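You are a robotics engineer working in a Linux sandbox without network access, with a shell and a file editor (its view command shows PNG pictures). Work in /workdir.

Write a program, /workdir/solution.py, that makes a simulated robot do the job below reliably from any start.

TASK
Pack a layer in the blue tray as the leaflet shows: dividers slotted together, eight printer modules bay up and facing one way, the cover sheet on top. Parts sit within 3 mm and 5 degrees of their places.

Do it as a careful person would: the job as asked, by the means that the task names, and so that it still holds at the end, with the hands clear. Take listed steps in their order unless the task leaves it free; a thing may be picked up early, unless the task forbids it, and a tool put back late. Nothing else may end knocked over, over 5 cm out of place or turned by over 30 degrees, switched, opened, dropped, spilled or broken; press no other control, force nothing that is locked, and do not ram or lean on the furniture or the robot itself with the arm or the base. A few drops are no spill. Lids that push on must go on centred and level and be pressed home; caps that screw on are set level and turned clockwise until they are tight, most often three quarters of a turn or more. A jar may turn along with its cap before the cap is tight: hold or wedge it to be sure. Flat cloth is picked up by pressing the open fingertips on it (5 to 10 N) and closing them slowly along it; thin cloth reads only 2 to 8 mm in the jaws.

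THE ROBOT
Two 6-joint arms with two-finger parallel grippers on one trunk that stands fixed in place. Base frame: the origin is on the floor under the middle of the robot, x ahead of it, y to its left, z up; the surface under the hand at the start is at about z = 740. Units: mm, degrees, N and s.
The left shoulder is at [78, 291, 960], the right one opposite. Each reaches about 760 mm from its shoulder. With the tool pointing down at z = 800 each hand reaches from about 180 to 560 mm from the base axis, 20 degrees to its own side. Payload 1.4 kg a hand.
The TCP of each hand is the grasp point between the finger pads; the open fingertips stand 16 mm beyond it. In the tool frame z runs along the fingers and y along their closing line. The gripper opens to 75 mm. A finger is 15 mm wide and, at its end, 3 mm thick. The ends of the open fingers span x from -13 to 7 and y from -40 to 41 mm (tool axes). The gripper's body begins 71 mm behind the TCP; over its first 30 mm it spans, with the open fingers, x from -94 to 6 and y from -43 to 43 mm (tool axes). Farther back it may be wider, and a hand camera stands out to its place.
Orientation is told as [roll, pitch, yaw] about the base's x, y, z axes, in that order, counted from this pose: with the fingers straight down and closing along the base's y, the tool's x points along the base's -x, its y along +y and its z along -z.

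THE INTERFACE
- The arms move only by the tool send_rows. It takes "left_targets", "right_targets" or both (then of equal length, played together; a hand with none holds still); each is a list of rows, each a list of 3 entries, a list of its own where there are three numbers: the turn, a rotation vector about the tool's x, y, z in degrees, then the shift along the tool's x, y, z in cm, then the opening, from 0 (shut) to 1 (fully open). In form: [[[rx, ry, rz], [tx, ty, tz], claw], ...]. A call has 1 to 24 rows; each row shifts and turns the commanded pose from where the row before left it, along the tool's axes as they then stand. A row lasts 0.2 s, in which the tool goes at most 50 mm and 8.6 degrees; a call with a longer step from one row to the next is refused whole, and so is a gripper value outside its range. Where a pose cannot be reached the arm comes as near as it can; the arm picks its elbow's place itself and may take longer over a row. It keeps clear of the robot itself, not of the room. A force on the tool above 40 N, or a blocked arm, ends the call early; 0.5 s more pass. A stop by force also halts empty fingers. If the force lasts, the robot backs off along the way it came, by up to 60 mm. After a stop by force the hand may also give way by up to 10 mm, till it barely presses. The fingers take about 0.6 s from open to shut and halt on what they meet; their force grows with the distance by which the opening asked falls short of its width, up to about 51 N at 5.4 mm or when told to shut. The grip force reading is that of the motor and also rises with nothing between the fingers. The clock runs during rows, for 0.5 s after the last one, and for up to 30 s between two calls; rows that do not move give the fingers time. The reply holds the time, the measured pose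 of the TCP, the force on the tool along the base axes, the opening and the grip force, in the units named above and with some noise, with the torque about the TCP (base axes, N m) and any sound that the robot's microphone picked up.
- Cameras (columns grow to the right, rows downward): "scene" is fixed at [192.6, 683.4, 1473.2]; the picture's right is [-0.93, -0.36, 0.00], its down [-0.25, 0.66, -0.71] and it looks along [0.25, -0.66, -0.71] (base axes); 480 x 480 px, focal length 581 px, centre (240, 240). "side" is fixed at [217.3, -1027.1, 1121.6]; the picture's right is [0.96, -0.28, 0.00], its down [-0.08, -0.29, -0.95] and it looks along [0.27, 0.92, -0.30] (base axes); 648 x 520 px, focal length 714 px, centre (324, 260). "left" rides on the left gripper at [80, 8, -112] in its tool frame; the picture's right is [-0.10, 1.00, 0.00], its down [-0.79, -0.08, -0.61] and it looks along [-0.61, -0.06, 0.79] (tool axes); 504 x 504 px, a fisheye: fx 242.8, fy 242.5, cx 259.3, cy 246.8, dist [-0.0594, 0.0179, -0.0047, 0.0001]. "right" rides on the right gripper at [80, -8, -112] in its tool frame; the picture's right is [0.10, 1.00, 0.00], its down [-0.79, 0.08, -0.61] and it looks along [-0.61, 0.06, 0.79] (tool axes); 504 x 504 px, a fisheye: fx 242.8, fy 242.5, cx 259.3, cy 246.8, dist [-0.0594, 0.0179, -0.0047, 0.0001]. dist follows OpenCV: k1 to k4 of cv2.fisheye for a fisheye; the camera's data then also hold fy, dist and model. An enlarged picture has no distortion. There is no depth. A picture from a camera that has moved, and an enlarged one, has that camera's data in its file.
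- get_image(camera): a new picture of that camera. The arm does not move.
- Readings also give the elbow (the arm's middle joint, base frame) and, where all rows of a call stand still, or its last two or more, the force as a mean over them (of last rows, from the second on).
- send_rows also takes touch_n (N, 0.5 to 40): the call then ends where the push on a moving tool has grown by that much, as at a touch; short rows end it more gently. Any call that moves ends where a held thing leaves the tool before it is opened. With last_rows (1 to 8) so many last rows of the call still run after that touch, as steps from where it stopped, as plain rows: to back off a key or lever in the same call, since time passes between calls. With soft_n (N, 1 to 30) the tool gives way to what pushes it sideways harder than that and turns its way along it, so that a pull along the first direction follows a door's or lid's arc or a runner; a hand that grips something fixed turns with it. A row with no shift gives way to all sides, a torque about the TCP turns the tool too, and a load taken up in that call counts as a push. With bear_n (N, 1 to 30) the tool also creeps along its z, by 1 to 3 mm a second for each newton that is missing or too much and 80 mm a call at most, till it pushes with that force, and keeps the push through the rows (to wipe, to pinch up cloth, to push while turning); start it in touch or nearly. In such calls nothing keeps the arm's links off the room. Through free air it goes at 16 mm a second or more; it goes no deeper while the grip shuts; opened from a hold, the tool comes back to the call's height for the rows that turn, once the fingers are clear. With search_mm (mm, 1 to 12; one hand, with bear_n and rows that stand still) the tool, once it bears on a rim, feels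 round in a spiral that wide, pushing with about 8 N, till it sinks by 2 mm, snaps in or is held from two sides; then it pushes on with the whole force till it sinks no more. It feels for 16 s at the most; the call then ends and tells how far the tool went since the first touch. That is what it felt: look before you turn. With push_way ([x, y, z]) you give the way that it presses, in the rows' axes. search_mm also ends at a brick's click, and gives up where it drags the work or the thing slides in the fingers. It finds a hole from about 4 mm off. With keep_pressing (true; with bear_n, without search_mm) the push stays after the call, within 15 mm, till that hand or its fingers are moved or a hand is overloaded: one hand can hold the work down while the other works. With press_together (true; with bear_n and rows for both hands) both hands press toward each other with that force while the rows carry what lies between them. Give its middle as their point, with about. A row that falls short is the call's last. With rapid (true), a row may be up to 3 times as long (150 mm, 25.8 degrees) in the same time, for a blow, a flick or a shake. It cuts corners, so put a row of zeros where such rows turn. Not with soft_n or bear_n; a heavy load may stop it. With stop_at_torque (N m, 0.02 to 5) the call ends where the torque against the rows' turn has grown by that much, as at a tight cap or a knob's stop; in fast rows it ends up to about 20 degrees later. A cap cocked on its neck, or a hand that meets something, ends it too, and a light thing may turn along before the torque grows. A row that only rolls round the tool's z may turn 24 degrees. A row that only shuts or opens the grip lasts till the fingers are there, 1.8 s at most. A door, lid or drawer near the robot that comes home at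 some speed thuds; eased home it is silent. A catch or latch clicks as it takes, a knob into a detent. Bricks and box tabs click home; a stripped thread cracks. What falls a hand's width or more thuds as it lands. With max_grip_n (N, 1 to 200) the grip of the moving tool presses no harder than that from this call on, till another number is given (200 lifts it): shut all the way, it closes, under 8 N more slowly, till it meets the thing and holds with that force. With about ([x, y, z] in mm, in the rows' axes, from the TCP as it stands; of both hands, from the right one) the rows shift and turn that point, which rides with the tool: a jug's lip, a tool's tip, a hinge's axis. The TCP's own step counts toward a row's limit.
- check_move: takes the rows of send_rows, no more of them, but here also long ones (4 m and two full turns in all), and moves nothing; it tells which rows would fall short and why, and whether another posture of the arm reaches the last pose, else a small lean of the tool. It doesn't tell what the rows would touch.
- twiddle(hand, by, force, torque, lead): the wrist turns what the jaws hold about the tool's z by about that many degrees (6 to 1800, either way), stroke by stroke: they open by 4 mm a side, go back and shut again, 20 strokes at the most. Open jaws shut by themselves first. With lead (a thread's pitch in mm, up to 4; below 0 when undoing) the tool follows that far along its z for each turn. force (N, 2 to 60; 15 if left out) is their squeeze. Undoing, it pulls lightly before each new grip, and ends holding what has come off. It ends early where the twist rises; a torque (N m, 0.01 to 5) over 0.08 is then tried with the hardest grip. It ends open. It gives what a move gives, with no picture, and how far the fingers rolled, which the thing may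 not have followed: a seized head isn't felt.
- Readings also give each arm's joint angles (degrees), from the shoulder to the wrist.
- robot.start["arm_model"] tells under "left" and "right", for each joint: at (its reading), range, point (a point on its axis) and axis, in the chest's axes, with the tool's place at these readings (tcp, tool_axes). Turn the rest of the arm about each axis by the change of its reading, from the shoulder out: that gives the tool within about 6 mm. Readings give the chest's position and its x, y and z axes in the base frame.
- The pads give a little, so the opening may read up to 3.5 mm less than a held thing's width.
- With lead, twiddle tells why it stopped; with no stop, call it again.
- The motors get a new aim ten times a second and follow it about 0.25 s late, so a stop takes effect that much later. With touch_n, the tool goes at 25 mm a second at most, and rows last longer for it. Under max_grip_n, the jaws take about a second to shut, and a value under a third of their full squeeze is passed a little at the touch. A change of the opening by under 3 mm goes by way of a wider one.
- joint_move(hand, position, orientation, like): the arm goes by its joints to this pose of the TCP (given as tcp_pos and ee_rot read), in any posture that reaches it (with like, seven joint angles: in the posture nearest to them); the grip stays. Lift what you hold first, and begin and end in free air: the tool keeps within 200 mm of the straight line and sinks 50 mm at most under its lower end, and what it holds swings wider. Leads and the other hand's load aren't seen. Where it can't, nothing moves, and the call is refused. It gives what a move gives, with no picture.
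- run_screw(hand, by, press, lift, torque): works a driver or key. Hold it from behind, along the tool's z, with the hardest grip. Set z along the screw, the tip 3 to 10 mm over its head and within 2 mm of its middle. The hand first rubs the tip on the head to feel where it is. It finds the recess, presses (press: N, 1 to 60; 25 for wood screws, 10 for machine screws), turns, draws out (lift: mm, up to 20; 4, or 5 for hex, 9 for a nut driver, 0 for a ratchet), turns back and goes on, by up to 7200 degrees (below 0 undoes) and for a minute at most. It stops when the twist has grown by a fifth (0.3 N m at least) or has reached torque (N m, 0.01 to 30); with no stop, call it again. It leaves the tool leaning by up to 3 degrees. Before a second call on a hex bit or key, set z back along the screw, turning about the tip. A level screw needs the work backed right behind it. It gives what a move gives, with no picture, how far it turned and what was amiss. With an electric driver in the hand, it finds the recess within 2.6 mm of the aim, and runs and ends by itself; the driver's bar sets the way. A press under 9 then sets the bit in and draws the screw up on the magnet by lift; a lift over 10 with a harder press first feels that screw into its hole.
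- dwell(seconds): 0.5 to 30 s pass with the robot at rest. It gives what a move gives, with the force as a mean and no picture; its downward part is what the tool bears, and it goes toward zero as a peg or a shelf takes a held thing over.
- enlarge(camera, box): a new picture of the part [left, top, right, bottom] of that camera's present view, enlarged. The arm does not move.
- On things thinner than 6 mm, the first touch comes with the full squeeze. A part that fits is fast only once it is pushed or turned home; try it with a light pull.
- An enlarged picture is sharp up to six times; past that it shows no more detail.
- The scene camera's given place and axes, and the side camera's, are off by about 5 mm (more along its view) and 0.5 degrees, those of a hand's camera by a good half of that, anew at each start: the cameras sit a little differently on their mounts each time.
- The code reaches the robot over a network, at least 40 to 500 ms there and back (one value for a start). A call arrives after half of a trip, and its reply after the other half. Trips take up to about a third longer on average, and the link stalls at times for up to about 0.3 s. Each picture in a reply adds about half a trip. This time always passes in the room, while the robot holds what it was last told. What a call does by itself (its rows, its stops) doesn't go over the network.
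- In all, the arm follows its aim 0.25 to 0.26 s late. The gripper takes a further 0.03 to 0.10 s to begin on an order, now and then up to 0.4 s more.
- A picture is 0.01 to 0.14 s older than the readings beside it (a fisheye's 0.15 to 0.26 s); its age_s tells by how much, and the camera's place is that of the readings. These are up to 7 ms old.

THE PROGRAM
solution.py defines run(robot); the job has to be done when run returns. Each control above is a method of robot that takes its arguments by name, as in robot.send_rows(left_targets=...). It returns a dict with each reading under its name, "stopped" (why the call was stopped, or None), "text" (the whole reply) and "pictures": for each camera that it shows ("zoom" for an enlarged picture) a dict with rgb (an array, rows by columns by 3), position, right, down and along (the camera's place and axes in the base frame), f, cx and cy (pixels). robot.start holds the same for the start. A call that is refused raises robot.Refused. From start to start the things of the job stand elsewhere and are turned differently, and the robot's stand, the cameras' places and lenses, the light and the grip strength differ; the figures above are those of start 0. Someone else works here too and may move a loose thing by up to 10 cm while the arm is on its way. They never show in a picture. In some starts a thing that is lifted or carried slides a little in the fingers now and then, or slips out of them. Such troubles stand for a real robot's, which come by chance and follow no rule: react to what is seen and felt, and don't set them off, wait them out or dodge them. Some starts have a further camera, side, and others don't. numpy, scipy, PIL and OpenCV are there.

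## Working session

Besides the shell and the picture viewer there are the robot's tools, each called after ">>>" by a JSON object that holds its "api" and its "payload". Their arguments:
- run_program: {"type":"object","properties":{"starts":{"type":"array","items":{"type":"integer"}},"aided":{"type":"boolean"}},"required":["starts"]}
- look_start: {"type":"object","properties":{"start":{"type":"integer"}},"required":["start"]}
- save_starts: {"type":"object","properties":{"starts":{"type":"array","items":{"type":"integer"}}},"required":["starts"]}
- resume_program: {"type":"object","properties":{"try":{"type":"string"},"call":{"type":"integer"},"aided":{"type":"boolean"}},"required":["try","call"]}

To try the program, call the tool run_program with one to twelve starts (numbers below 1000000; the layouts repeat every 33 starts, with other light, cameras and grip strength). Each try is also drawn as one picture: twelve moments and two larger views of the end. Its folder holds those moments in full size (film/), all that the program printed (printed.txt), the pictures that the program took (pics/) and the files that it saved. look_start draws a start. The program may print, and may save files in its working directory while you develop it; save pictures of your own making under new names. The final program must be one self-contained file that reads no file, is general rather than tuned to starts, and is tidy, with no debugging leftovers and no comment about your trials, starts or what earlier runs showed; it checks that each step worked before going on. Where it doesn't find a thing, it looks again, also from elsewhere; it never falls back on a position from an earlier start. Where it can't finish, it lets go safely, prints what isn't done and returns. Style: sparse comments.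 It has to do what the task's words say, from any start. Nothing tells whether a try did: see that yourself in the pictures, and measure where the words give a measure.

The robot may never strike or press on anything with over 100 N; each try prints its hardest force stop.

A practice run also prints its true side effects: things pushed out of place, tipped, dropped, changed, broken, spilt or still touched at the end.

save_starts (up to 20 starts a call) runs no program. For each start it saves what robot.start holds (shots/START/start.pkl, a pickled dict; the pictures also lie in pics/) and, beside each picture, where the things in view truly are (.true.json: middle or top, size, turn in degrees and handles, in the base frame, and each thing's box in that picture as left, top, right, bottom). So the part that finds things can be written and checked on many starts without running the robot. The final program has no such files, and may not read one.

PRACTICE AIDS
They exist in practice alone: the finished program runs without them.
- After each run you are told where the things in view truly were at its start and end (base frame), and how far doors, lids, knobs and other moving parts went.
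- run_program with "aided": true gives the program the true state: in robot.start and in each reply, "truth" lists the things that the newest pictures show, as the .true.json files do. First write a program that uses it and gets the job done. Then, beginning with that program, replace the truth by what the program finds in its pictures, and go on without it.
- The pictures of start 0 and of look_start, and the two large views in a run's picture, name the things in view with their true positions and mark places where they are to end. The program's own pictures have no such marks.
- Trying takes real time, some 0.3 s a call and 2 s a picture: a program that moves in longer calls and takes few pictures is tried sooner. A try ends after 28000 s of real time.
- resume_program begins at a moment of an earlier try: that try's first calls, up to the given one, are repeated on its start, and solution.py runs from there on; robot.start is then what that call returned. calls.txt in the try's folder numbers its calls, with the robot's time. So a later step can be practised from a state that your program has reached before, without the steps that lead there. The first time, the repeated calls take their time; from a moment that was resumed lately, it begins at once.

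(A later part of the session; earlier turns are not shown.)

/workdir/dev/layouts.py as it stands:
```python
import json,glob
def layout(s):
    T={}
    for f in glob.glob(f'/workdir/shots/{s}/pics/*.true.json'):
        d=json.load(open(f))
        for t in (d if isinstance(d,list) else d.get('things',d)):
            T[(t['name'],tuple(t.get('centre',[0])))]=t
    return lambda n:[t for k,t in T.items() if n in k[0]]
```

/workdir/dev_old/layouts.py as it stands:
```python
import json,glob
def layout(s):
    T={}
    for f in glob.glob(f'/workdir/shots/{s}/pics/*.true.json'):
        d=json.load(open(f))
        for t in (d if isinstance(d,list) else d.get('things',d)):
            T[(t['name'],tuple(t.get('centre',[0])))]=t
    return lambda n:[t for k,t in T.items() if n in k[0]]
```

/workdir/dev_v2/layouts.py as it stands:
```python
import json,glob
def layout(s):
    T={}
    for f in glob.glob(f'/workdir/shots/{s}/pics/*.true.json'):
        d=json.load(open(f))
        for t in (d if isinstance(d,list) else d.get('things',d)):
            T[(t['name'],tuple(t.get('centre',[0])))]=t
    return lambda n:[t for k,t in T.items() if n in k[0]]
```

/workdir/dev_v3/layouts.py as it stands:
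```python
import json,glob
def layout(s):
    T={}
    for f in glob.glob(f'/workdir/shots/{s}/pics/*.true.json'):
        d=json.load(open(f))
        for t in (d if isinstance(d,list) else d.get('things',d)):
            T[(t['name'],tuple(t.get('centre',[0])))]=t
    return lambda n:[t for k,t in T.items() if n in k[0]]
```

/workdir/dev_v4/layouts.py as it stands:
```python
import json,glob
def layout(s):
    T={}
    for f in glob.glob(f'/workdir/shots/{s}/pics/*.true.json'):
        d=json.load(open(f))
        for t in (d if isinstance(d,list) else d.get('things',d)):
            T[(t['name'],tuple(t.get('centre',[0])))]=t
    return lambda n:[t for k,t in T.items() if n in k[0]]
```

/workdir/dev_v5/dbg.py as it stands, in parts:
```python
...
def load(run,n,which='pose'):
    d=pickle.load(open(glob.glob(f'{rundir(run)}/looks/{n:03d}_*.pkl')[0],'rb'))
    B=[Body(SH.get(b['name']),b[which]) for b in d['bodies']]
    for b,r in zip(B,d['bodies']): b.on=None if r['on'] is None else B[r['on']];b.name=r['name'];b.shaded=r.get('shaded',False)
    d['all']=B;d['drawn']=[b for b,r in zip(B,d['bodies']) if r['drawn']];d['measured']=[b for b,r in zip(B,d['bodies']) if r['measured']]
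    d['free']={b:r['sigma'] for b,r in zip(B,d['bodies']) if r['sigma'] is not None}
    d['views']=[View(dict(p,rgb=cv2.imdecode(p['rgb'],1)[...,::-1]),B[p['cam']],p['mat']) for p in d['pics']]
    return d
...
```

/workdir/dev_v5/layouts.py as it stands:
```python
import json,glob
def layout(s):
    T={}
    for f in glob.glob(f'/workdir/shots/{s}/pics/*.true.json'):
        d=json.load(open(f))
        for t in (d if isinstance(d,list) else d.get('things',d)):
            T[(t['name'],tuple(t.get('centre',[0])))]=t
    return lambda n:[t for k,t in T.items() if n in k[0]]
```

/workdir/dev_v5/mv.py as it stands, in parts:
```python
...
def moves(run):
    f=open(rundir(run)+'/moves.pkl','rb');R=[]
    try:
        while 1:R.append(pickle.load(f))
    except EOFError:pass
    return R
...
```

```bash
cd /workdir; cat > dev/x13.py <<'E'
import sys,glob,pickle;sys.path.insert(0,'/workdir/dev')
from modules import *
rows=[]
for f in sorted(glob.glob('/workdir/runs/0[123]*/moves.pkl')):
    h=open(f,'rb')
    while True:
        try: a=pickle.load(h)
        except EOFError: break
        if len(a)!=9: continue
        side,n,free,start,last,q,way,bias,fr=a
        if last[2]<38 and n>1: rows.append((last[2],f.split('/')[3],side,n,free,start[2],last,q-last))
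rows.sort(key=lambda r:r[0])
for r in rows[:60]: print('%.1f'%r[0],r[1],r[2][0],r[3],r[4],'%.0f'%r[5],r[6].round(0),r[7].round(1))
print(len(rows))
E
python dev/x13.py; sed -n 409,432p runs/031_start213/log.txt | tail -12 | cut -c1-250; ls runs/031_start213/film
```

```text
14.7 020_start142 l 10 True 79 [-45.  68.  15.  72.  20.  64.] [-0.  -1.6  3.5 -1.7  0.1  0.1]
18.9 018_start8 l 7 True 61 [-59.  72.  19.  50.   9.  44.] [-0.1  1.6 -2.5  0.7  0.4  0.2]
20.5 031_start175 r 6 True 39 [ 20.  69.  21.  66.   1. -63.] [-0.2  0.1  3.7 -1.1 -0.1 -0.1]
20.7 014_start8 l 9 True 83 [-58.  71.  21.  48.   8.  43.] [ 0.1 -0.   0.6  0.2  0.3 -0. ]
21.4 019_start101 l 12 True 50 [-51.  62.  21.  70. -22. -47.] [-0.   0.9 -4.3  1.5  0.   0.2]
21.7 019_start102 r 10 True 73 [ 50.  67.  22.  78. -32. -51.] [ 0.1 -0.   0.5  0.   0.1  0.2]
22.0 019_start102 l 9 True 50 [-11.  64.  22.  74.   1.   3.] [ 0.1  1.9 -4.   2.8 -0.5 -0.3]
22.3 019_start107 l 9 True 83 [-58.  70.  22.  47.   8.  43.] [-0.2  0.1  0.5 -0.4  0.3  0.1]
22.4 019_start102 l 10 True 58 [-15.  62.  22.  79. -24.  -3.] [-0.2 -0.3  0.6  0.2 -0.  -0.1]
23.2 011_start8 l 6 True 63 [-51.  64.  23.  62. -12. -68.] [ 0.   0.   0.8 -0.6 -0.1  0. ]
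23.2 019_start102 r 4 True 49 [29. 66. 23. 80. -1.  4.] [ 0.1 -0.4  1.6 -1.   0.4  0. ]
23.3 019_start102 r 4 True 47 [29. 66. 23. 80. -1.  4.] [ 0.1  1.  -1.7  1.1 -0.1  0.2]
23.3 031_start195 l 6 True 60 [-48.  64.  23.  69.  22.  68.] [-0.1 -0.7  1.8 -0.9 -0.  -0.1]
23.4 019_start102 r 4 True 47 [29. 66. 23. 80. -1.  4.] [ 0.1  1.8 -2.   1.1  0.2  0.1]
23.4 031_start195 l 14 True 108 [ 4. 66. 23. 67.  1.  2.] [-0.   1.3  0.4  0.4  0.1  0.1]
23.7 020_start151 r 3 False 33 [ 10.  73.  24.  87.   2. -94.] [-0.  -0.9  0.7 -0.6  0.   0. ]
24.1 019_start102 r 5 True 52 [29. 66. 24. 79. -1.  4.] [ 0.2 -0.6  2.1 -1.   0.3  0.2]
24.2 014_start2 l 15 True 46 [-51.  60.  24.  69. -22. -47.] [ 0.2 -0.1  1.5 -0.6 -0.1 -0.3]
24.6 018_start2 l 15 True 47 [-51.  60.  25.  69. -22. -47.] [ 0.2  0.1  1.  -0.4 -0.1 -0. ]
24.9 031_start182 l 3 False 25 [-17.  83.  25.  22. -10. -29.] [-0.   1.3 -0.2  0.7 -0.1 -0. ]
25.2 019_start101 l 2 False 33 [-52.  76.  25.  54. -28. -30.] [ 0.  -0.6 -0.  -0.5 -0.5 -0.3]
25.5 031_start184 l 6 True 54 [-61.  69.  26.  55.  -5. -48.] [-0.1  1.1 -1.4  0.6  0.1 -0. ]
25.8 020_start135 r 6 True 50 [ 50.  65.  26.  75. -33. -55.] [-0.  -0.8  3.  -1.9 -0.1  0. ]
25.8 031_start182 l 3 False 31 [-17.  85.  26.  20. -10. -29.] [-0.   0.9 -1.2  0.8 -0.2  0.1]
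25.9 020_start159 l 5 True 58 [-61.  66.  26.  46.  -3.  22.] [-0.  -0.7  3.  -1.5 -0.1 -0.3]
26.0 031_start175 l 23 True 66 [-43.  62.  26.  65.  19.  69.] [ 0.1  0.2 -0.  -0.7 -0.1 -0.1]
26.0 031_start182 l 4 True 43 [-17.  83.  26.  22. -10. -29.] [-0.1 -1.2  1.9 -0.8 -0.1  0.3]
26.3 020_start135 l 6 True 66 [-29.  59.  26.  79.  -7.  69.] [-0.   0.5 -0.6  0.6  0.1 -0.1]
26.6 011_start1 l 7 True 68 [-51.  67.  27.  63.  25.  48.] [-0.2 -1.1  3.1 -1.8 -0.2  0.1]
26.6 019_start99 l 14 True 121 [-51.  62.  27.  67.  18.  85.] [-0.1  0.7 -1.2  0.5  0.2  0.2]
26.7 031_start192 l 6 True 46 [-62.  61.  27.  67.  16.  34.] [-0.2  0.6  0.4 -0.3 -0.3  0. ]
26.7 031_start192 l 18 True 67 [-52.  63.  27.  71. -17. -66.] [-0.1  1.  -1.3  0.6  0.1  0.3]
27.1 011_start12 l 7 True 44 [-47.  66.  27.  62.  10.  33.] [ 0.1  1.   0.9 -0.4 -0.2  0.1]
27.1 031_start213 l 21 True 56 [-49.  65.  27.  55.  -1. -46.] [ 0.   0.6 -0.8 -0.   0.2  0.1]
27.3 019_start112 r 4 False 36 [ 18.  72.  27.  78.  10. -11.] [ 0.   0.9 -0.5  0.1  0.   0.1]
27.3 011_start0 l 14 True 121 [-52.  61.  27.  66.  18.  85.] [ 0.   0.5 -0.8  0.6 -0.1 -0. ]
27.4 019_start102 r 3 False 68 [19. 74. 27. 74. -2. -7.] [ 0.   1.2 -2.5  3.   0.7 -0.2]
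27.6 020_start145 l 21 True 48 [-41.  59.  28.  77. -14. -72.] [ 0.2  0.4  0.4 -0.2 -0.2 -0.2]
28.0 020_start163 l 6 True 63 [-57.  62.  28.  58. -12. -67.] [ 0.2 -0.4  0.5 -0.3 -0.3  0. ]
28.3 020_start163 l 8 True 78 [-53.  58.  28.  70.  -1.  84.] [ 0.1  0.6 -0.2  0.  -0.1  0.1]
28.4 031_start182 l 4 True 56 [-46.  61.  28.  65.   6.  75.] [-0.1  0.7 -2.4  1.7  0.1 -0.2]
28.6 031_start177 l 7 True 46 [-47.  66.  29.  61.  10.  33.] [ 0.1  1.2 -0.9  0.7 -0.   0. ]
28.6 020_start154 l 10 True 98 [-51.  66.  29.  65.   2.  91.] [ 0.1  0.1 -1.1  0.5 -0.   0. ]
28.7 019_start120 l 8 True 72 [-30.  53.  29.  78.  -3.  -2.] [-0.  -0.   1.5 -1.6 -0.2  0.3]
28.7 019_start120 l 8 True 72 [-30.  53.  29.  78.  -3.  -2.] [-0.3 -0.5  0.7 -2.4 -0.2  0.3]
28.7 019_start120 l 8 True 72 [-30.  53.  29.  78.  -3.  -2.] [-0.1  0.   0.5 -1.9 -0.1  0.5]
28.7 019_start120 l 8 True 72 [-30.  53.  29.  78.  -3.  -2.] [-0.4 -0.8  2.1 -1.5  0.1  0.2]
28.7 019_start120 l 8 True 71 [-30.  53.  29.  78.  -3.  -2.] [-0.1 -0.7 -0.4 -2.8  0.   0.7]
28.7 019_start120 l 8 True 72 [-30.  53.  29.  78.  -3.  -2.] [-0.4  0.3 -0.6 -2.3 -0.1  0.5]
28.7 019_start120 l 8 True 73 [-30.  53.  29.  78.  -3.  -2.] [-0.3 -0.8 -1.7 -3.6 -0.2  0.3]
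28.7 031_start178 l 9 True 86 [-18.  65.  29.  74.   2.   2.] [ 0.   1.5 -3.1  1.6 -0.1 -0.3]
28.8 020_start149 l 5 True 57 [-47.  61.  29.  65.   6.  76.] [ 0.1  0.4 -0.5  0.2  0.3 -0. ]
28.8 031_start184 l 9 True 50 [-20.  53.  29.  74.  -2.  -1.] [ 0.2 -1.8  1.3 -0.5  0.1  0. ]
28.8 031_start184 l 9 True 48 [-20.  53.  29.  74.  -2.  -1.] [-0.1 -1.3  0.1 -0.2 -0.1  0.2]
28.8 031_start184 l 9 True 47 [-20.  53.  29.  74.  -2.  -1.] [-0.1 -0.1  0.4 -0.3  0.1  0. ]
28.9 020_start138 r 11 True 38 [ 36.  65.  29.  71. -33. -29.] [ 0.2 -0.5  1.5 -0.7  0.1 -0. ]
28.9 020_start142 r 11 True 30 [ 46.  59.  29.  76. -33. -41.] [-0.1  0.8 -2.   1.1  0.   0.1]
28.9 020_start132 l 14 True 122 [-52.  60.  29.  65.  18.  84.] [ 0.  -0.2  0.9 -0.6 -0.3 -0. ]
28.9 020_start159 l 21 True 44 [-52.  62.  29.  70. -17. -66.] [ 0.   0.3 -0.9  0.6 -0.4 -0.1]
29.0 031_start180 l 4 True 51 [-31.  64.  29.  72.   0.   0.] [ 0.2  0.  -1.4  0.7 -0.1 -0.2]
207
right_wrist_torque: [0.01, 0.05, 0.0]
right_width: 15.3
right_grasp_force: 0.0
right_joint angles: [32.2, 42.9, 0.0, 68.5, 62.0, 91.1, 2.1]
right_elbow: [228.4, -194.7, 1152.6]
left joints allow a turn about the tool's z of: [160.0, -80.0]
chest position: [0.0, 0.1, 960.0]
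chest axes: [[1.0, -0.0001, 0.0], [0.0001, 1.0, 0.0], [0.0, 0.0, 1.0]]
stops so far: 1, the hardest at 40 N
stopped in row 14 (left hand): the force on the tool passed its limit at 40 N (the readings are from after the stop); the commanded pose is now the measured one
[104 197] TROUBLE FAIL the left arm was stopped: stopped in row 14 (left hand): the force on the tool passed its limit at 40 N (the readings are from after the stop); the commanded pose is now the measured one w23.8
[105 198] vantage left 260 30 172.21
00_0s.png
01_28s.png
02_47s.png
03_79s.png
04_98s.png
05_129s.png
06_158s.png
07_198s.png
08_235s.png
09_296s.png
10_349s.png
11_425s.png
```

View /workdir/runs/031_start213/film.png

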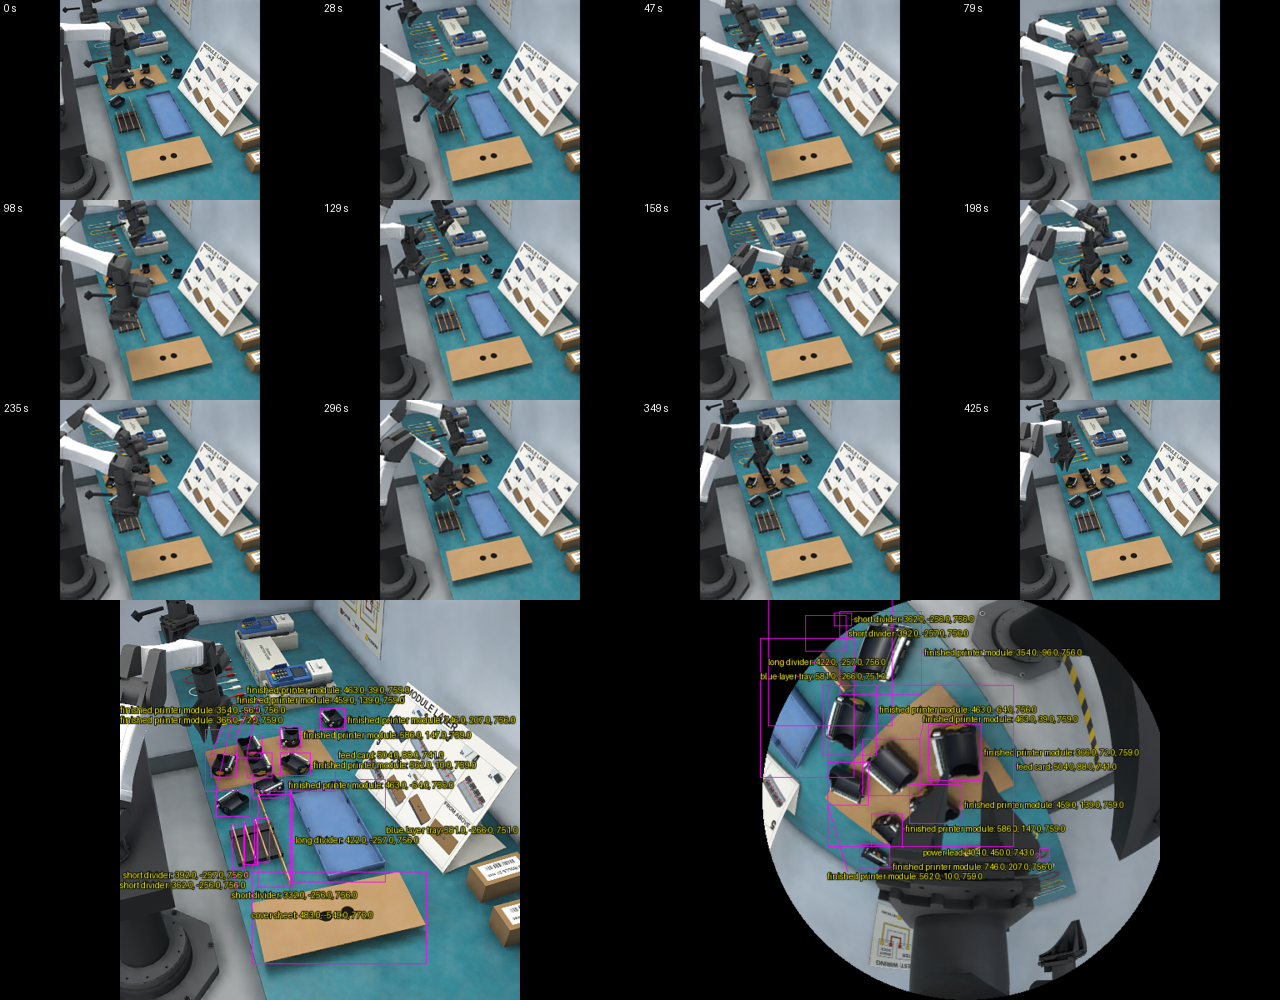

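```bash
cd /workdir; for s in 192 175 184; do echo == $s; grep -n 'SCOOP\|TROUBLE\|at module' runs/031_start$s/log.txt | cut -c1-200 | tail -8; done; python - <<'E'
import sys;sys.path.insert(0,'dev')
from layouts import layout
import numpy as np
for s in range(0,33,3):
    L=layout(s);print(s,L('layer tray')[0]['centre'],[(t['name'],t['centre'],t.get('size')) for t in L('terminal')+L('tester')])
E
grep -h 'at module' runs/031_*/log.txt | python -c "
import sys,re
for l in sys.stdin:
    v=[float(x) for x in re.findall(r'-?\d+\.\d*',l)];print('%d:%.0f,%.0f,%.0f/%.0f'%(100*min(v[6:8]),v[0],v[1],v[2],sum(x*x for x in v[3:6])**.5),end='  ')"
```

```text
== 192
150:[60 102] SCOOP left (0, -1, 44, 44, -15) [579.07  15.69 753.94] 100.43
153:[63 108]    at module [-0.5  -3.75  1.   -0.48  0.09  0.93] [0.97 0.96 0.98] vs truth [ 0.86  3.86 -4.08] yaw 0.4 tilt 0
167:[82 139] SCOOP left (270, 1, 49, 31, -15) [503.   -25.44 751.86] -86.06
242:[97 155] TROUBLE FAIL a module was not where it had been w21.2
== 175
286:[140 284] SCOOP left (180, -1, 20, 31, -15) [545.95 227.16 758.69] -78.5
289:[143 289]    at module [-1.03  1.42 -1.1   0.96 -0.19 -0.28] [0.89 0.96 0.98] vs truth [-7.89  2.46 -1.43] yaw 0.2 tilt 0
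301:[160 321] SCOOP left (270, 1, 44, 31, 15) [461.5  186.49 761.81] -88.93
320:[163 327]    at module [ 1.04 -0.81 -1.14 -0.33 -0.69 -0.47] [0.9  0.76 0.92] vs truth [-6.29  1.45  1.66] yaw -0.4 tilt 0
349:[181 364] SCOOP left (270, -1, 20, 31, -15) [460.04 288.62 763.56] -86.85
352:[184 370]    at module [ 0.37  0.12 -2.61  0.77  0.25  0.36] [0.94 0.97 0.97] vs truth [-6.86  2.27  1.95] yaw 0.5 tilt 0
363:[200 400] SCOOP right (180, 1, 20, 44, 0) [340.14 116.23 760.47] 125.98
592:[225 443] TROUBLE FAIL a module was not where it had been w23.1
== 184
254:[65 111] SCOOP left (0, -1, 49, 24, -30) [754.93  53.94 747.96] 126.15
436:[88 136] TROUBLE FAIL a module was not where it had been w23.9
452:[90 151] SCOOP left (0, -1, 49, 24, -30) [754.93  53.94 747.96] 126.15
656:[112 173] TROUBLE FAIL a module was not where it had been w23.9
672:[114 190] SCOOP left (0, -1, 49, 24, -30) [754.93  53.94 747.96] 126.15
867:[135 210] TROUBLE FAIL a module was not where it had been w23.9
0 [477.0, -142.0, 751.0] []
3 [597.0, -109.0, 751.0] []
6 [580.0, -295.0, 751.0] []
9 [544.0, -192.0, 751.0] []
12 [521.0, -237.0, 751.0] []
15 [581.0, -266.0, 751.0] []
18 [488.0, -141.0, 751.0] []
21 [417.0, -77.0, 751.0] []
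24 [462.0, -116.0, 751.0] []
27 [529.0, -292.0, 751.0] []
30 [560.0, -128.0, 751.0] []
89:5,-0,-4/1  64:5,75,39/177  61:-1,2,0/4  98:1,5,-2/1  93:1,-0,3/0  96:-3,3,-0/1  80:-2,-2,-5/1  73:-4,-1,-1/1  97:-0,4,0/1  91:-2,0,-2/1  63:6,2,3/2  92:1,1,-1/1  91:2,2,-1/1  89:-4,3,2/0  91:4,-0,3/0  90:-3,2,-4/1  86:-1,0,-2/1  80:-0,1,-0/0  77:6,3,-5/3  67:1,1,-2/1  89:-1,1,-1/1  76:1,-1,-1/1  94:0,0,-3/1  86:1,2,-2/1  97:-1,0,-0/0  74:3,-7,6/2  75:0,1,-5/2  74:3,1,3/1  81:3,-1,-5/1  71:-3,-6,-0/1  87:0,0,2/1  93:-1,-3,0/1  80:1,-1,-4/1  86:2,-5,4/0  95:-2,1,5/0  65:4,2,3/1  96:1,-2,2/1  81:-3,2,-3/1  83:-1,3,4/2  84:1,-1,-1/1  67:1,-2,3/1  94:1,2,5/1  82:-1,1,-3/2  96:-0,2,3/1  78:-1,-4,-4/1  80:0,-3,-1/1  89:-0,-1,0/1  92:2,-1,-4/1  75:-0,-2,-0/4  81:4,2,-2/1  71:1,2,-5/0  78:1,3,-2/1  96:-0,-4,1/1  66:-4,-2,-3/1  64:-0,5,-3/2  68:-2,3,-2/1  68:-1,2,-2/2  93:-0,-1,3/2  78:1,4,-1/2  90:-6,-3,2/1  97:2,0,3/0  80:-3,0,3/4  86:2,1,-3/1  67:0,-3,2/2  91:-0,0,5/0  90:-1,-1,1/1  96:-0,2,3/1  
```

```bash
cd /workdir; sed -n '168,180p' runs/031_start192/log.txt | cut -c1-150; sed -n '364,376p' runs/031_start175/log.txt | cut -c1-150;  sed -n '255,262p' runs/031_start184/log.txt | cut -c1-150; grep -n -B14 -A12 '75\.[0-9]* *3[89]\.' runs/031_*/log.txt | grep -i 'look\|at module\|SCOOP\|MODULE \[' | cut -c1-200 | head -30
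```

```text
[85 145] look 68 module 
      MODULE [0.52 0.97 0.81]/162 moved [2.13 2.7  4.25 0.7  0.55 0.79] sd [0.32 0.05 0.12 0.34 0.19 0.12]
[85 145] look 69 module 
      MODULE [0.54 0.97 0.83]/161 moved [13.85  4.23 -0.91  0.38  0.71  0.78] sd [0.33 0.05 0.12 0.34 0.19 0.12]
[85 145] look 70 module 
      MODULE [0.35 0.74 0.56]/164 moved [-4.65  5.91 -0.89 14.33 -0.3   0.58] sd [0.46 0.1  0.2  0.62 0.35 0.23]
[85 145] look 71 module 
      MODULE [0.52 0.97 0.81]/162 moved [-0.13  0.41 -0.91  0.4   0.72 -2.78] sd [0.32 0.05 0.12 0.34 0.19 0.12]
[85 145] look 72 module 
      MODULE [0.33 0.7  0.48]/168 moved [-0.74  3.26 -3.44 16.12  4.53  0.16] sd [0.82 0.1  0.19 1.01 0.51 0.24]
[85 145] look 73 module 
      MODULE [0.25 0.48 0.32]/116 moved [-3.36 -5.9   0.46 -6.04  1.48  0.41] sd [3.44 0.37 1.86 1.13 0.81 0.28]
[85 145] look 74 module 
[203 408] look 144 module 
      MODULE [0.86 0.55 0.66]/123 moved [ 0.96  2.51  0.96  2.42 -0.85  1.91] sd [0.21 0.21 0.22 0.27 0.25 0.25]
[203 408] look 145 module 
      MODULE [0.23 0.36 0.32]/148 moved [-1.09 -0.94 -1.93  5.21 -4.29  5.07] sd [0.49 0.62 0.33 0.43 0.34 0.46]
[203 408] look 146 module 
      MODULE [0.85 0.55 0.65]/123 moved [-0.    2.8   2.28  1.06 -0.2   2.19] sd [0.21 0.21 0.22 0.27 0.25 0.25]
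[203 408] look 147 module 
      MODULE [0.43 0.36 0.33]/142 moved [ 9.22 -8.53  0.51 -5.21 -3.6   3.  ] sd [0.47 0.87 0.51 0.61 0.29 0.35]
[203 408] look 148 module 
      MODULE [0.86 0.55 0.66]/123 moved [-3.71  1.55  1.74  1.03  0.37  0.8 ] sd [0.21 0.21 0.22 0.27 0.25 0.25]
[203 408] look 149 module 
      MODULE [0.23 0.36 0.38]/122 moved [ 5.74 -4.94 -0.26  5.63 -1.38 -0.54] sd [2.15 2.61 1.95 2.29 1.07 1.71]
[203 408] look 150 module 
[68 119] look 114 module 
      MODULE [0.07 0.07 0.05]/161 moved [-0.14  1.6  -0.61  0.53 -0.5   0.54] sd [5.96 4.08 2.74 4.08 4.48 6.27]
[68 119] look 115 module 
      MODULE [0.08 0.09 0.05]/162 moved [ 2.49 -0.49 -1.13 -0.62 -0.56 -0.13] sd [5.86 4.16 2.84 4.47 4.47 6.78]
[68 119] look 116 module 
      MODULE [0.09 0.15 0.21]/164 moved [-2.31  0.8   0.28 -0.16 -4.61 -4.99] sd [2.51 2.06 1.54 1.   2.   2.81]
[68 119] look 117 module 
      MODULE [0.11 0.12 0.09]/137 moved [ 1.44 -0.01 -1.24  2.05 -3.48 -0.68] sd [4.67 0.86 1.75 2.31 1.05 0.54]
runs/031_start165/log.txt-187-[82 182] look 79 module 
runs/031_start165/log.txt-188-      MODULE [0.76 0.58 0.66]/154 moved [-1.12 -6.85 -5.4   2.67 -0.44 -0.38] sd [0.1  0.38 0.31 0.21 0.23 0.16]
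runs/031_start165/log.txt-189-[82 182] look 80 module 
runs/031_start165/log.txt-190-      MODULE [0.48 0.32 0.29]/159 moved [-1.51 -6.06 -0.83  1.64 -0.44  4.35] sd [0.2  1.15 0.33 0.81 0.37 0.25]
runs/031_start165/log.txt-191-[82 182] look 81 module 
runs/031_start165/log.txt-192-      MODULE [0.76 0.58 0.66]/154 moved [ 2.71 -4.84 -4.53  2.67 -0.94  0.84] sd [0.1  0.39 0.32 0.21 0.23 0.16]
runs/031_start165/log.txt-193-[82 182] look 82 module 
runs/031_start165/log.txt-194-      MODULE [0.64 0.7  0.7 ]/101 moved [ 3.38 -6.4   0.69  6.66 -1.12 -3.1 ] sd [0.67 4.13 2.8  1.84 1.47 2.49]
runs/031_start165/log.txt-195-[82 182] look 83 module 
runs/031_start165/log.txt-196-      MODULE [0.41 0.41 0.21]/18 moved [ 4.55 -0.16 -1.97 -0.79 -1.17 -1.58] sd [3.11 8.   2.26 1.34 4.03 7.04]
runs/031_start165/log.txt-197-[82 182] look 84 module 
runs/031_start165/log.txt-198-      MODULE [0.34 0.61 0.61]/86 moved [ 0.67 -0.4   0.21  0.11  0.28  0.49] sd [1.24 4.47 3.07 2.   2.38 4.  ]
runs/031_start165/log.txt-199-[82 182] look 85 module 
runs/031_start165/log.txt-200-      MODULE [0.32 0.7  0.69]/95 moved [ 1.69 -0.48  0.22  0.27  0.06  0.1 ] sd [1.11 4.41 3.04 1.94 2.48 4.14]
runs/031_start165/log.txt:201:[82 182]    at module [  4.84  75.39  38.62   3.35 -29.84 174.78] [0.64 0.7  0.7 ] vs truth [-86.85  -3.52  -0.31] yaw -3.3 tilt 26
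runs/031_start165/log.txt-204-[84 187] look 86 module 
runs/031_start165/log.txt-205-      MODULE [0.14 0.54 0.62]/175 moved [-2.23 12.47  3.14  4.69 -1.47 -0.01] sd [0.61 3.03 3.55 1.89 2.57 2.28]
runs/031_start165/log.txt-206-[84 187] look 87 module 
runs/031_start165/log.txt-207-      MODULE [0.21 0.53 0.61]/179 moved [-2.81 13.44  2.58 11.27 -0.08  2.53] sd [0.69 2.57 2.97 1.9  2.18 1.97]
runs/031_start165/log.txt-208-[84 187] look 88 module 
runs/031_start165/log.txt-209-      MODULE [0.13 0.15 0.16]/150 moved [-3.09  2.22  3.79  4.06 -0.47  2.04] sd [1.75 5.05 2.47 3.33 1.88 5.6 ]
runs/031_start165/log.txt-210-[84 187] look 89 module 
runs/031_start165/log.txt-211-      MODULE [0.13 0.53 0.6 ]/181 moved [-1.94 -3.23 -0.86 12.41  1.64  2.55] sd [0.9  2.72 3.22 1.99 2.28 2.02]
runs/031_start165/log.txt-212-[84 187] look 90 module 
runs/031_start165/log.txt-213-      MODULE [0.13 0.24 0.34]/143 moved [ 1.58  1.23 -0.26  0.57 -0.15  2.13] sd [0.86 5.87 2.19 4.81 1.15 4.64]
```

```bash
cd /workdir && ls && wc -l dev/*.py && cat dev/arm.py
```

```text
build.py
dev
dev_old
dev_v2
dev_v3
dev_v4
dev_v5
layouts.png
lg
m.png
m19_107.png
m19_120.png
m19_99.png
m2.png
m3.png
mont.py
pics
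runs
shots
solution.py
solution_run020.py
start0
truth.txt
truthtab.py
   338 dev/arm.py
    62 dev/ba_mod.py
    32 dev/base0.py
    39 dev/base1.py
    25 dev/cellfit.py
    16 dev/coverfit.py
    46 dev/dbg.py
     5 dev/ed.py
   173 dev/eyes.py
    74 dev/find.py
    84 dev/fitmod.py
    15 dev/fstat.py
    21 dev/heldfit.py
   202 dev/job.py
    19 dev/k0.py
   201 dev/kin.py
    23 dev/kinerr.py
    34 dev/kinfit.py
     8 dev/layouts.py
    17 dev/lk.py
    92 dev/log.py
    39 dev/loosefit.py
    65 dev/mock.py
   429 dev/modules.py
    16 dev/mv.py
    40 dev/plan0.py
    41 dev/refine.py
    86 dev/shapes.py
    22 dev/stripfit.py
   254 dev/strips.py
    28 dev/survfit.py
    14 dev/t.py
   267 dev/vis.py
    49 dev/x1.py
    21 dev/x10.py
    13 dev/x11.py
    42 dev/x12.py
    14 dev/x13.py
    18 dev/x3.py
    20 dev/x4.py
    10 dev/x5.py
    16 dev/x6.py
    11 dev/x7.py
    20 dev/x8.py
    15 dev/x9.py
  3076 total
from shapes import *  # dev

MOUNTS = {"right": frame([80.1, -7.85, -111.0], turn([-30.58, -27.72, 81.08])),
          "left": frame([80.07, 7.82, -110.46], turn([-28.46, -31.36, 91.75]))}
OPENING = 75.0
CLEAR, ARMS_APART = TABLE + 55, 165.0
HULL = np.vstack([box((-7, 6), (-41, 41), (16,)), box((-50, 6), (-52, 52), (-32,)), box((-96, 8), (-50, 50), (-66, -170)),
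                  box((72, 100), (-22, 22), (-134, -106))])
# Per joint, in degrees: its dead band, its least sure step, and the scatter of a step.
FRICTION = np.array([0.36, 0.92, 0.47, 0.66, 0.64, 0.5])
LEAST_STEP = np.array([0.05, 0.1, 0.3, 0.3, 0.05, 0.05])
SCATTER = np.array([0.06, 0.14, 0.18, 0.18, 0.07, 0.07])
# Arm model: joint offsets, sag per N m, backlash, and a twist of the tool.
MODEL_MEAN = np.r_[np.zeros(6), 0, 0.05, 0.05, 0.35, 0, 0, 0.12, 0, 0, 0.04, 0.12, 0.05, np.zeros(6)]
MODEL_SIGMA = np.r_[1, 1.5, 1.5, 1.5, 1.5, 1.5, 1e-3, 0.04, 0.04, 0.3, 0.4, 1e-3, 0.04, 1e-3, 1e-3, 0.04, 0.05, 0.03,
                    0.7, 0.7, 0.7, 0.3, 0.3, 0.3]


class Trouble(Exception):
    """A step did not work."""


def overreach(step):
    """How far past its dead band a joint is aimed when it moves by a step: it creeps a little before that."""
    step = np.clip(step, 0.02, 50)
    return step + 0.15 * np.log(-np.expm1(-step / 0.15))


def gauge(spot, tolerance, slant=(0, 0)):
    """Turns a twist of the tool into errors at a spot, in tolerances; a shift along the slant counts as height."""
    shear = np.eye(6)
    shear[:2, 2] = np.negative(slant)
    return shear @ adjoint(inv(spot)) / np.array(tolerance, float)[:, None]


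def gravity_torque(side, q):
    shoulder, elbow, joint4, wrist, T = chain(side, q)
    masses = np.array([1.47, 0.98, 0.47, 0.4, 0.65])
    centres = np.array([(shoulder + elbow) / 2, (elbow + joint4) / 2, wrist, wrist, apply(T, [-38, 0, -90])])
    axes = jacobian(side, q)[3:].T
    torque = np.zeros(6)
    for j, point in enumerate((shoulder, elbow, joint4, wrist)):
        lever = masses[j:] @ (centres[j:] - point)
        torque[j + 1] = 9.81e-3 * (lever[0] * axes[j + 1, 1] - lever[1] * axes[j + 1, 0])
    return torque


class Arm:
    """One arm, driven in joint space with its friction and its calibration allowed for."""

    def __init__(self, robot, side):
        self.robot, self.side = robot, side
        self.model, self.drift = MODEL_MEAN.copy(), np.eye(4)
        self.play, self.bias, self.friction = np.zeros(6), np.zeros(6), FRICTION.copy()
        self.q = read_joints(side, robot.start)
        self.aim, self.claw, self.synced = self.q.copy(), 1.0, False
        self.hand = Body(PALM, np.eye(4))
        self.camera = Body(None, MOUNTS[side], self.hand)
        self.fingers = [Body(FINGERS[s], np.eye(4), self.hand) for s in (-1, 1)]
        self.lens = View(robot.start["pictures"][side], self.camera)
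        self.held = self.taken_at = self.taken_from = self.partner = None
        self.take(robot.start)

    @property
    def pose(self):
        return self.hand.pose

    @property
    def riders(self):
        return [self.hand] + self.fingers + ([self.held] if self.held else [])

    def take(self, reply):
        q = read_joints(self.side, reply)
        self.play = np.clip(self.play + (q - self.q) / 0.13, -1, 1)
        self.q, self.width, self.swaying = q, float(reply[self.side + "_width"]), True
        self.reply = reply  # dev
        for s, finger in zip((-1, 1), self.fingers):
            finger.pose = frame([0, s * self.width / 2, 0])
        self.correct(self.drift)

    def correct(self, drift):
        """Sets the local correction between the arm's model and where the camera finds the hand."""
        self.drift = drift
        self.hand.pose = drift @ self.tool(self.q, self.play)

    def settle(self):
        """Keeps the hand where a fit has put it."""
        self.drift = self.pose @ inv(self.tool(self.q, self.play))

    def slack(self, q, play):
        """The true joint angles less the read ones are this matrix times the model."""
        torque = gravity_torque(self.side, q)
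        flank = np.clip(play - torque / 0.08, -1, 1)
        return np.hstack([np.eye(6), np.diag(torque), -np.diag(flank), np.zeros((6, 6))])

    def tool(self, q, play):
        return fk(self.side, q + self.slack(q, play) @ self.model) @ twist(self.model[18:])

    def joints(self, T, room=0.0):
        """The joint readings at which the tool is at T; None where it is out of reach."""
        true = ik(self.side, inv(self.drift) @ T @ inv(twist(self.model[18:])))
        if true is None:
            return None
        play = np.clip(self.play + (true - self.q - self.slack(self.q, self.play) @ self.model) / 0.3, -1, 1)
        q = true - self.slack(true, play) @ self.model
        return q if margin(q) > room and stand_gap(self.side, fk(self.side, q)) > 3 + room else None

    def gap(self, path):
        other = skeleton(self.partner.side, self.partner.q)
        return min(apart(skeleton(self.side, q), other) for q in path)

    def lowest(self, T):
        points = HULL if self.held is None else np.vstack([HULL, apply(self.held.pose, self.held.shape.bounds)])
        return float((points @ T[2, :3]).min() + T[2, 3])

    def sync(self):
        """Makes the commanded pose known, by commanding the present one."""
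        T = fk(self.side, self.q)
        angles = Rotation.from_matrix(T[:3, :3] @ DOWN).as_euler("xyz", degrees=True)
        self.aim = self.q.copy()
        self.take(self.robot.joint_move(hand=self.side, position=T[:3, 3].tolist(), orientation=angles.tolist()))
        self.synced = True

    def send(self, aims, give=9.0):
        """Plays joint aims as rows; raises Trouble if the arm is stopped, or a joint falls short by more than give."""
        rows, last = [], self.aim
        for q in aims:
            for parts in range(1, 40):
                frames = [fk(self.side, last + (q - last) * i / parts) for i in range(parts + 1)]
                steps = [untwist(inv(a) @ b) for a, b in zip(frames, frames[1:])]
                if all(np.linalg.norm(s[:3]) < 49 and np.linalg.norm(s[3:]) < 8.5 for s in steps):
                    break
            rows += [[s[3:].tolist(), (s[:3] / 10).tolist(), self.claw] for s in steps]
            last = q
        self.aim = last.copy()
        for i in range(0, len(rows), 24):
            reply = self.robot.send_rows(**{self.side + "_targets": rows[i:i + 24]})
            self.take(reply)
            if reply["stopped"]:
                note("STOPPED", reply["text"])  # dev
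                self.aim, self.synced = self.q.copy(), False
                raise Trouble(f"the {self.side} arm was stopped: {reply['stopped']}")
        if np.abs(self.q - self.aim).max() > give:
            note("FAR", self.q - self.aim, reply["text"])  # dev
            self.synced = False
            raise Trouble(f"the {self.side} arm fell short")

    def follow(self, path, free=True):
        """Leads each joint along the path by its friction; at rest the aims sit amid the dead bands."""
        aims, start, last, way, run = [], self.q, self.q, np.zeros(6), np.zeros(6)
        for q in path:
            step, lead = q - last, self.friction.copy()
            lead[1] *= 0.25 + gravity_torque(self.side, q)[1] / 11
            heading = np.where(np.abs(step) > 0.04, np.sign(step), way)
            run, way = np.where(heading == way, run, 0) + step * heading, heading
            if not aims and np.abs(step).max() < 3:
                aims.append(last + self.bias + 0.7 * lead * way)
            aims.append(q + self.bias + way * (lead + overreach(run) - np.clip(run, 0.02, 50)))
            last = q
        self.send(aims + [aims[-1], last + self.bias], 4.5 if free else 9.0)
        self.play = np.where(run > 0.3, way, self.play)
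        self.correct(self.drift)
        trace(self.side, len(path), free, start, last, self.q, way, self.bias, self.friction)  # dev
        if free:
            run = np.minimum(run, 5)
            short = np.clip(overreach(run) - overreach(run + (self.q - last) * way), -0.6, 0.6) * np.abs(way)
            creep = (self.q - start) * (way == 0)
            creep = np.clip(creep - np.clip(creep, -0.06, 0.06), -0.3, 0.3)
            self.bias = np.clip(self.bias + 0.33 * short * way - 1.2 * creep, -0.9, 0.9)
            self.friction = np.clip(self.friction + 0.15 * short - 0.3 * np.abs(creep), 0.5 * FRICTION, 1.7 * FRICTION)

    def line(self, *goals, step=12.0, free=True):
        """Moves the tool along straight lines."""
        path, last = [], self.pose
        for T in goals:
            d = untwist(inv(last) @ T)
            n = math.ceil(max(np.linalg.norm(d[:3]) / step, np.linalg.norm(d[3:]) / min(7, step / 2), 1e-6))
            path += [self.joints(between(last, T, (i + 1) / n)) for i in range(n)]
            last = T
        if any(q is None for q in path):
            raise Trouble(f"a place is out of the {self.side} arm's reach")
        self.follow(path, free)

    def response(self):
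        """The tool's twist per degree of each joint."""
        return np.kron(np.eye(2), self.pose[:3, :3].T) @ jacobian(self.side, self.q)

    def step(self, step, free=True):
        play = np.where(step == 0, self.play, np.sign(step))
        self.follow([self.q + step + (self.slack(self.q, self.play) - self.slack(self.q, play)) @ self.model], free)

    def nudge(self, miss, scale, free=True):
        """A small move that makes up what is missing on a gauge, by those joints whose stick and slip matters least."""
        J, best = scale @ self.response(), (np.inf, None)
        for used in itertools.product((False, True), repeat=6):
            used = np.array(used)
            A, step = J[:, used], np.zeros(6)
            step[used] = np.linalg.solve(A.T @ A + 0.05 * np.eye(used.sum()), A.T @ miss)
            step = np.where(used, np.sign(step) * np.maximum(np.abs(step), LEAST_STEP), 0)
            cost = ((miss - J @ step) ** 2).sum() + ((A * SCATTER[used]) ** 2).sum()
            if used.any() and cost < best[0]:
                best = cost, step
        before, q = self.pose, self.q  # dev
        self.step(best[1], free)
        note("      nudge", best[1], "did", self.q - q, "miss", miss, "->", miss - scale @ untwist(inv(before) @ self.pose))  # dev

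    def trim(self, T, scale, tries=5, free=True):
        """Brings the tool to T, within the tolerances of a gauge."""
        for _ in range(tries):
            miss = untwist(inv(self.pose) @ T)
            if np.abs(scale @ miss).max() < 1:
                return
            if np.linalg.norm(miss) > 9:
                self.line(T, free=free)
            else:
                self.nudge(scale @ miss, scale, free)

    def above(self, T, least=40.0):
        """The pose from which the tool comes down to T: clear of all that stands on the table."""
        rise = max(least, CLEAR - self.lowest(T))
        return frame([*(-0.4 * rise * T[:2, 2]), rise]) @ T

    def rise(self):
        rise = CLEAR - self.lowest(self.pose)
        while rise > 3:
            for outward in (0, -0.5, 0.5, -1.5):
                T = frame(rz(self.q[0]) @ [outward * rise, 0, rise]) @ self.pose
                if self.joints(T, 1) is not None:
                    return self.line(T, free=False)
            rise -= 5

    def route(self, goal):
        """Even steps in joint space to a goal, arched where they would sink."""
        floor = min(self.lowest(self.pose), self.lowest(self.drift @ self.tool(goal, self.play)), CLEAR + 20) - 3
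        n, arch = math.ceil(max(np.abs(goal - self.q).max() / 7, 1e-6)), 0
        while True:
            path = [self.q + (goal - self.q) * s - [0, arch * math.sin(math.pi * s), 0, 0, 0, 0]
                    for s in np.linspace(0, 1, n + 1)]
            poses = [self.drift @ self.tool(q, self.play) for q in path]
            steps = [untwist(inv(a) @ b) for a, b in zip(poses, poses[1:])]
            if any(np.linalg.norm(s[:3]) > 40 or np.linalg.norm(s[3:]) > 7.5 for s in steps):
                n += 1
            elif min(map(self.lowest, poses)) < floor and arch < 30:
                arch += 2
            else:
                return path[1:]

    def travel(self, T, insist=True):
        """Rises clear of the table and goes to the tool pose T, round the stand, with the other arm out of the way."""
        self.rise()
        if not self.synced:
            self.sync()
        if np.linalg.norm(T[:3, 3] - self.pose[:3, 3]) > 120:
            self.correct(np.eye(4))
        goal = self.joints(T)
        if goal is None:
            raise Trouble(f"a place is out of the {self.side} arm's reach")
        path = self.route(goal)
        if insist and self.gap(path) < ARMS_APART:
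            self.partner.park(False)
        if min(stand_gap(self.side, fk(self.side, q)) for q in path) < 2:
            note("detour")  # dev
            self.follow(self.route(np.r_[(self.q[0] + goal[0]) / 2, 25, 85, 70, 0, (self.q[5] + goal[5]) / 2]))
            path = self.route(goal)
        self.follow(path)

    def park(self, insist=True):
        sign = 1 if self.side == "left" else -1
        T = pointing([300, 450 * sign, 970], 25 * sign)
        if np.linalg.norm(self.pose[:3, 3] - T[:3, 3]) > 30:
            self.travel(T, insist)

    def jaws(self, width):
        self.claw = float(np.clip(width / OPENING, 0, 1))
        self.send([self.aim])

    def grasp(self, body, pose):
        """Notes that a body now rides in the fingers at a pose."""
        self.held, self.taken_at, self.taken_from = body, self.pose, body.on
        body.pose, body.on = pose, self.hand

    def release(self, width, onto=None):
        self.follow([self.q], free=False)
        self.held.put_on(onto)
        self.held = None
        self.jaws(width)

    def put_back(self):
        """Sets what is held down where it was taken."""
        if np.linalg.norm(untwist(inv(self.pose) @ self.taken_at)) > 35:
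            self.travel(self.above(self.taken_at))
        self.line(self.taken_at, step=6, free=False)
        self.release(self.width + 14, self.taken_from)
        self.line(lifted(self.pose, 20), step=6, free=False)

    def picture(self, points=None, pad=0.05):
        """The hand camera's whole view, or its enlarged part that holds the points (base frame)."""
        if self.swaying:
            time.sleep(0.45)
            self.swaying = False
        if points is None:
            self.lens = View(self.robot.get_image(camera=self.side)["pictures"][self.side], self.camera)
            return self.lens
        X = apply(inv(self.camera.world), points)
        slopes = np.clip(X[:, :2] / np.maximum(X[:, 2:], 1), -1.3, 1.3)
        middle, half = (slopes.min(0) + slopes.max(0)) / 2, max(np.ptp(slopes, axis=0).max() / 2 + pad, 0.18)
        uv = np.clip(self.lens.project(np.array([(middle[0] + s * half, middle[1], 1) for s in (-1, 0, 1)])), 6, 497)
        row = (uv[:, 1].min() + uv[:, 1].max()) / 2
        part = [round(v) for v in (uv[0, 0], row - 5, uv[2, 0], row + 5)]
        return View(self.robot.enlarge(camera=self.side, box=part)["pictures"]["zoom"], self.camera, self.lens.mat)


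def calibrate(sightings, arms, tray):
    """Fits the arm models and the tray's place to sightings (arm, joints, play, tray in the tool frame, spread)."""
    slots = {arm.side: slice(6 + 24 * i, 30 + 24 * i) for i, arm in enumerate(arms)}
    weight = 1 / np.r_[100, 100, 1e-3, 1e-3, 1e-3, 30, np.tile(MODEL_SIGMA, len(arms))] ** 2
    for step in range(8):
        H = np.diag(weight)
        g = weight * np.concatenate([np.zeros(6)] + [MODEL_MEAN - arm.model for arm in arms])
        misses = []
        for arm, q, play, seen, spread in sightings:
            T, slack = arm.tool(q, play), arm.slack(q, play)
            to_tray = adjoint(inv(seen))
            J = np.zeros((6, len(weight)))
            J[:, :6] = np.eye(6)
            moves = np.kron(np.eye(2), T[:3, :3].T) @ jacobian(arm.side, q + slack @ arm.model) @ slack
            J[:, slots[arm.side]] = -to_tray @ (moves + np.eye(6, 24, 18))
            e = untwist(inv(tray.pose) @ T @ seen)
            W = np.linalg.inv(spread + to_tray @ np.diag([0.4] * 3 + [0.03] * 3) @ to_tray.T)
            misses.append(math.sqrt(e @ W @ e / 6))
            W /= 1 + (misses[-1] / 2) ** 2 * (step > 1)
            H += J.T @ W @ J
            g += J.T @ W @ e
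        delta = np.linalg.solve(H, g)
        tray.pose = tray.pose @ twist(delta[:6])
        for arm in arms:
            arm.model += delta[slots[arm.side]]
    return np.array(misses)
```

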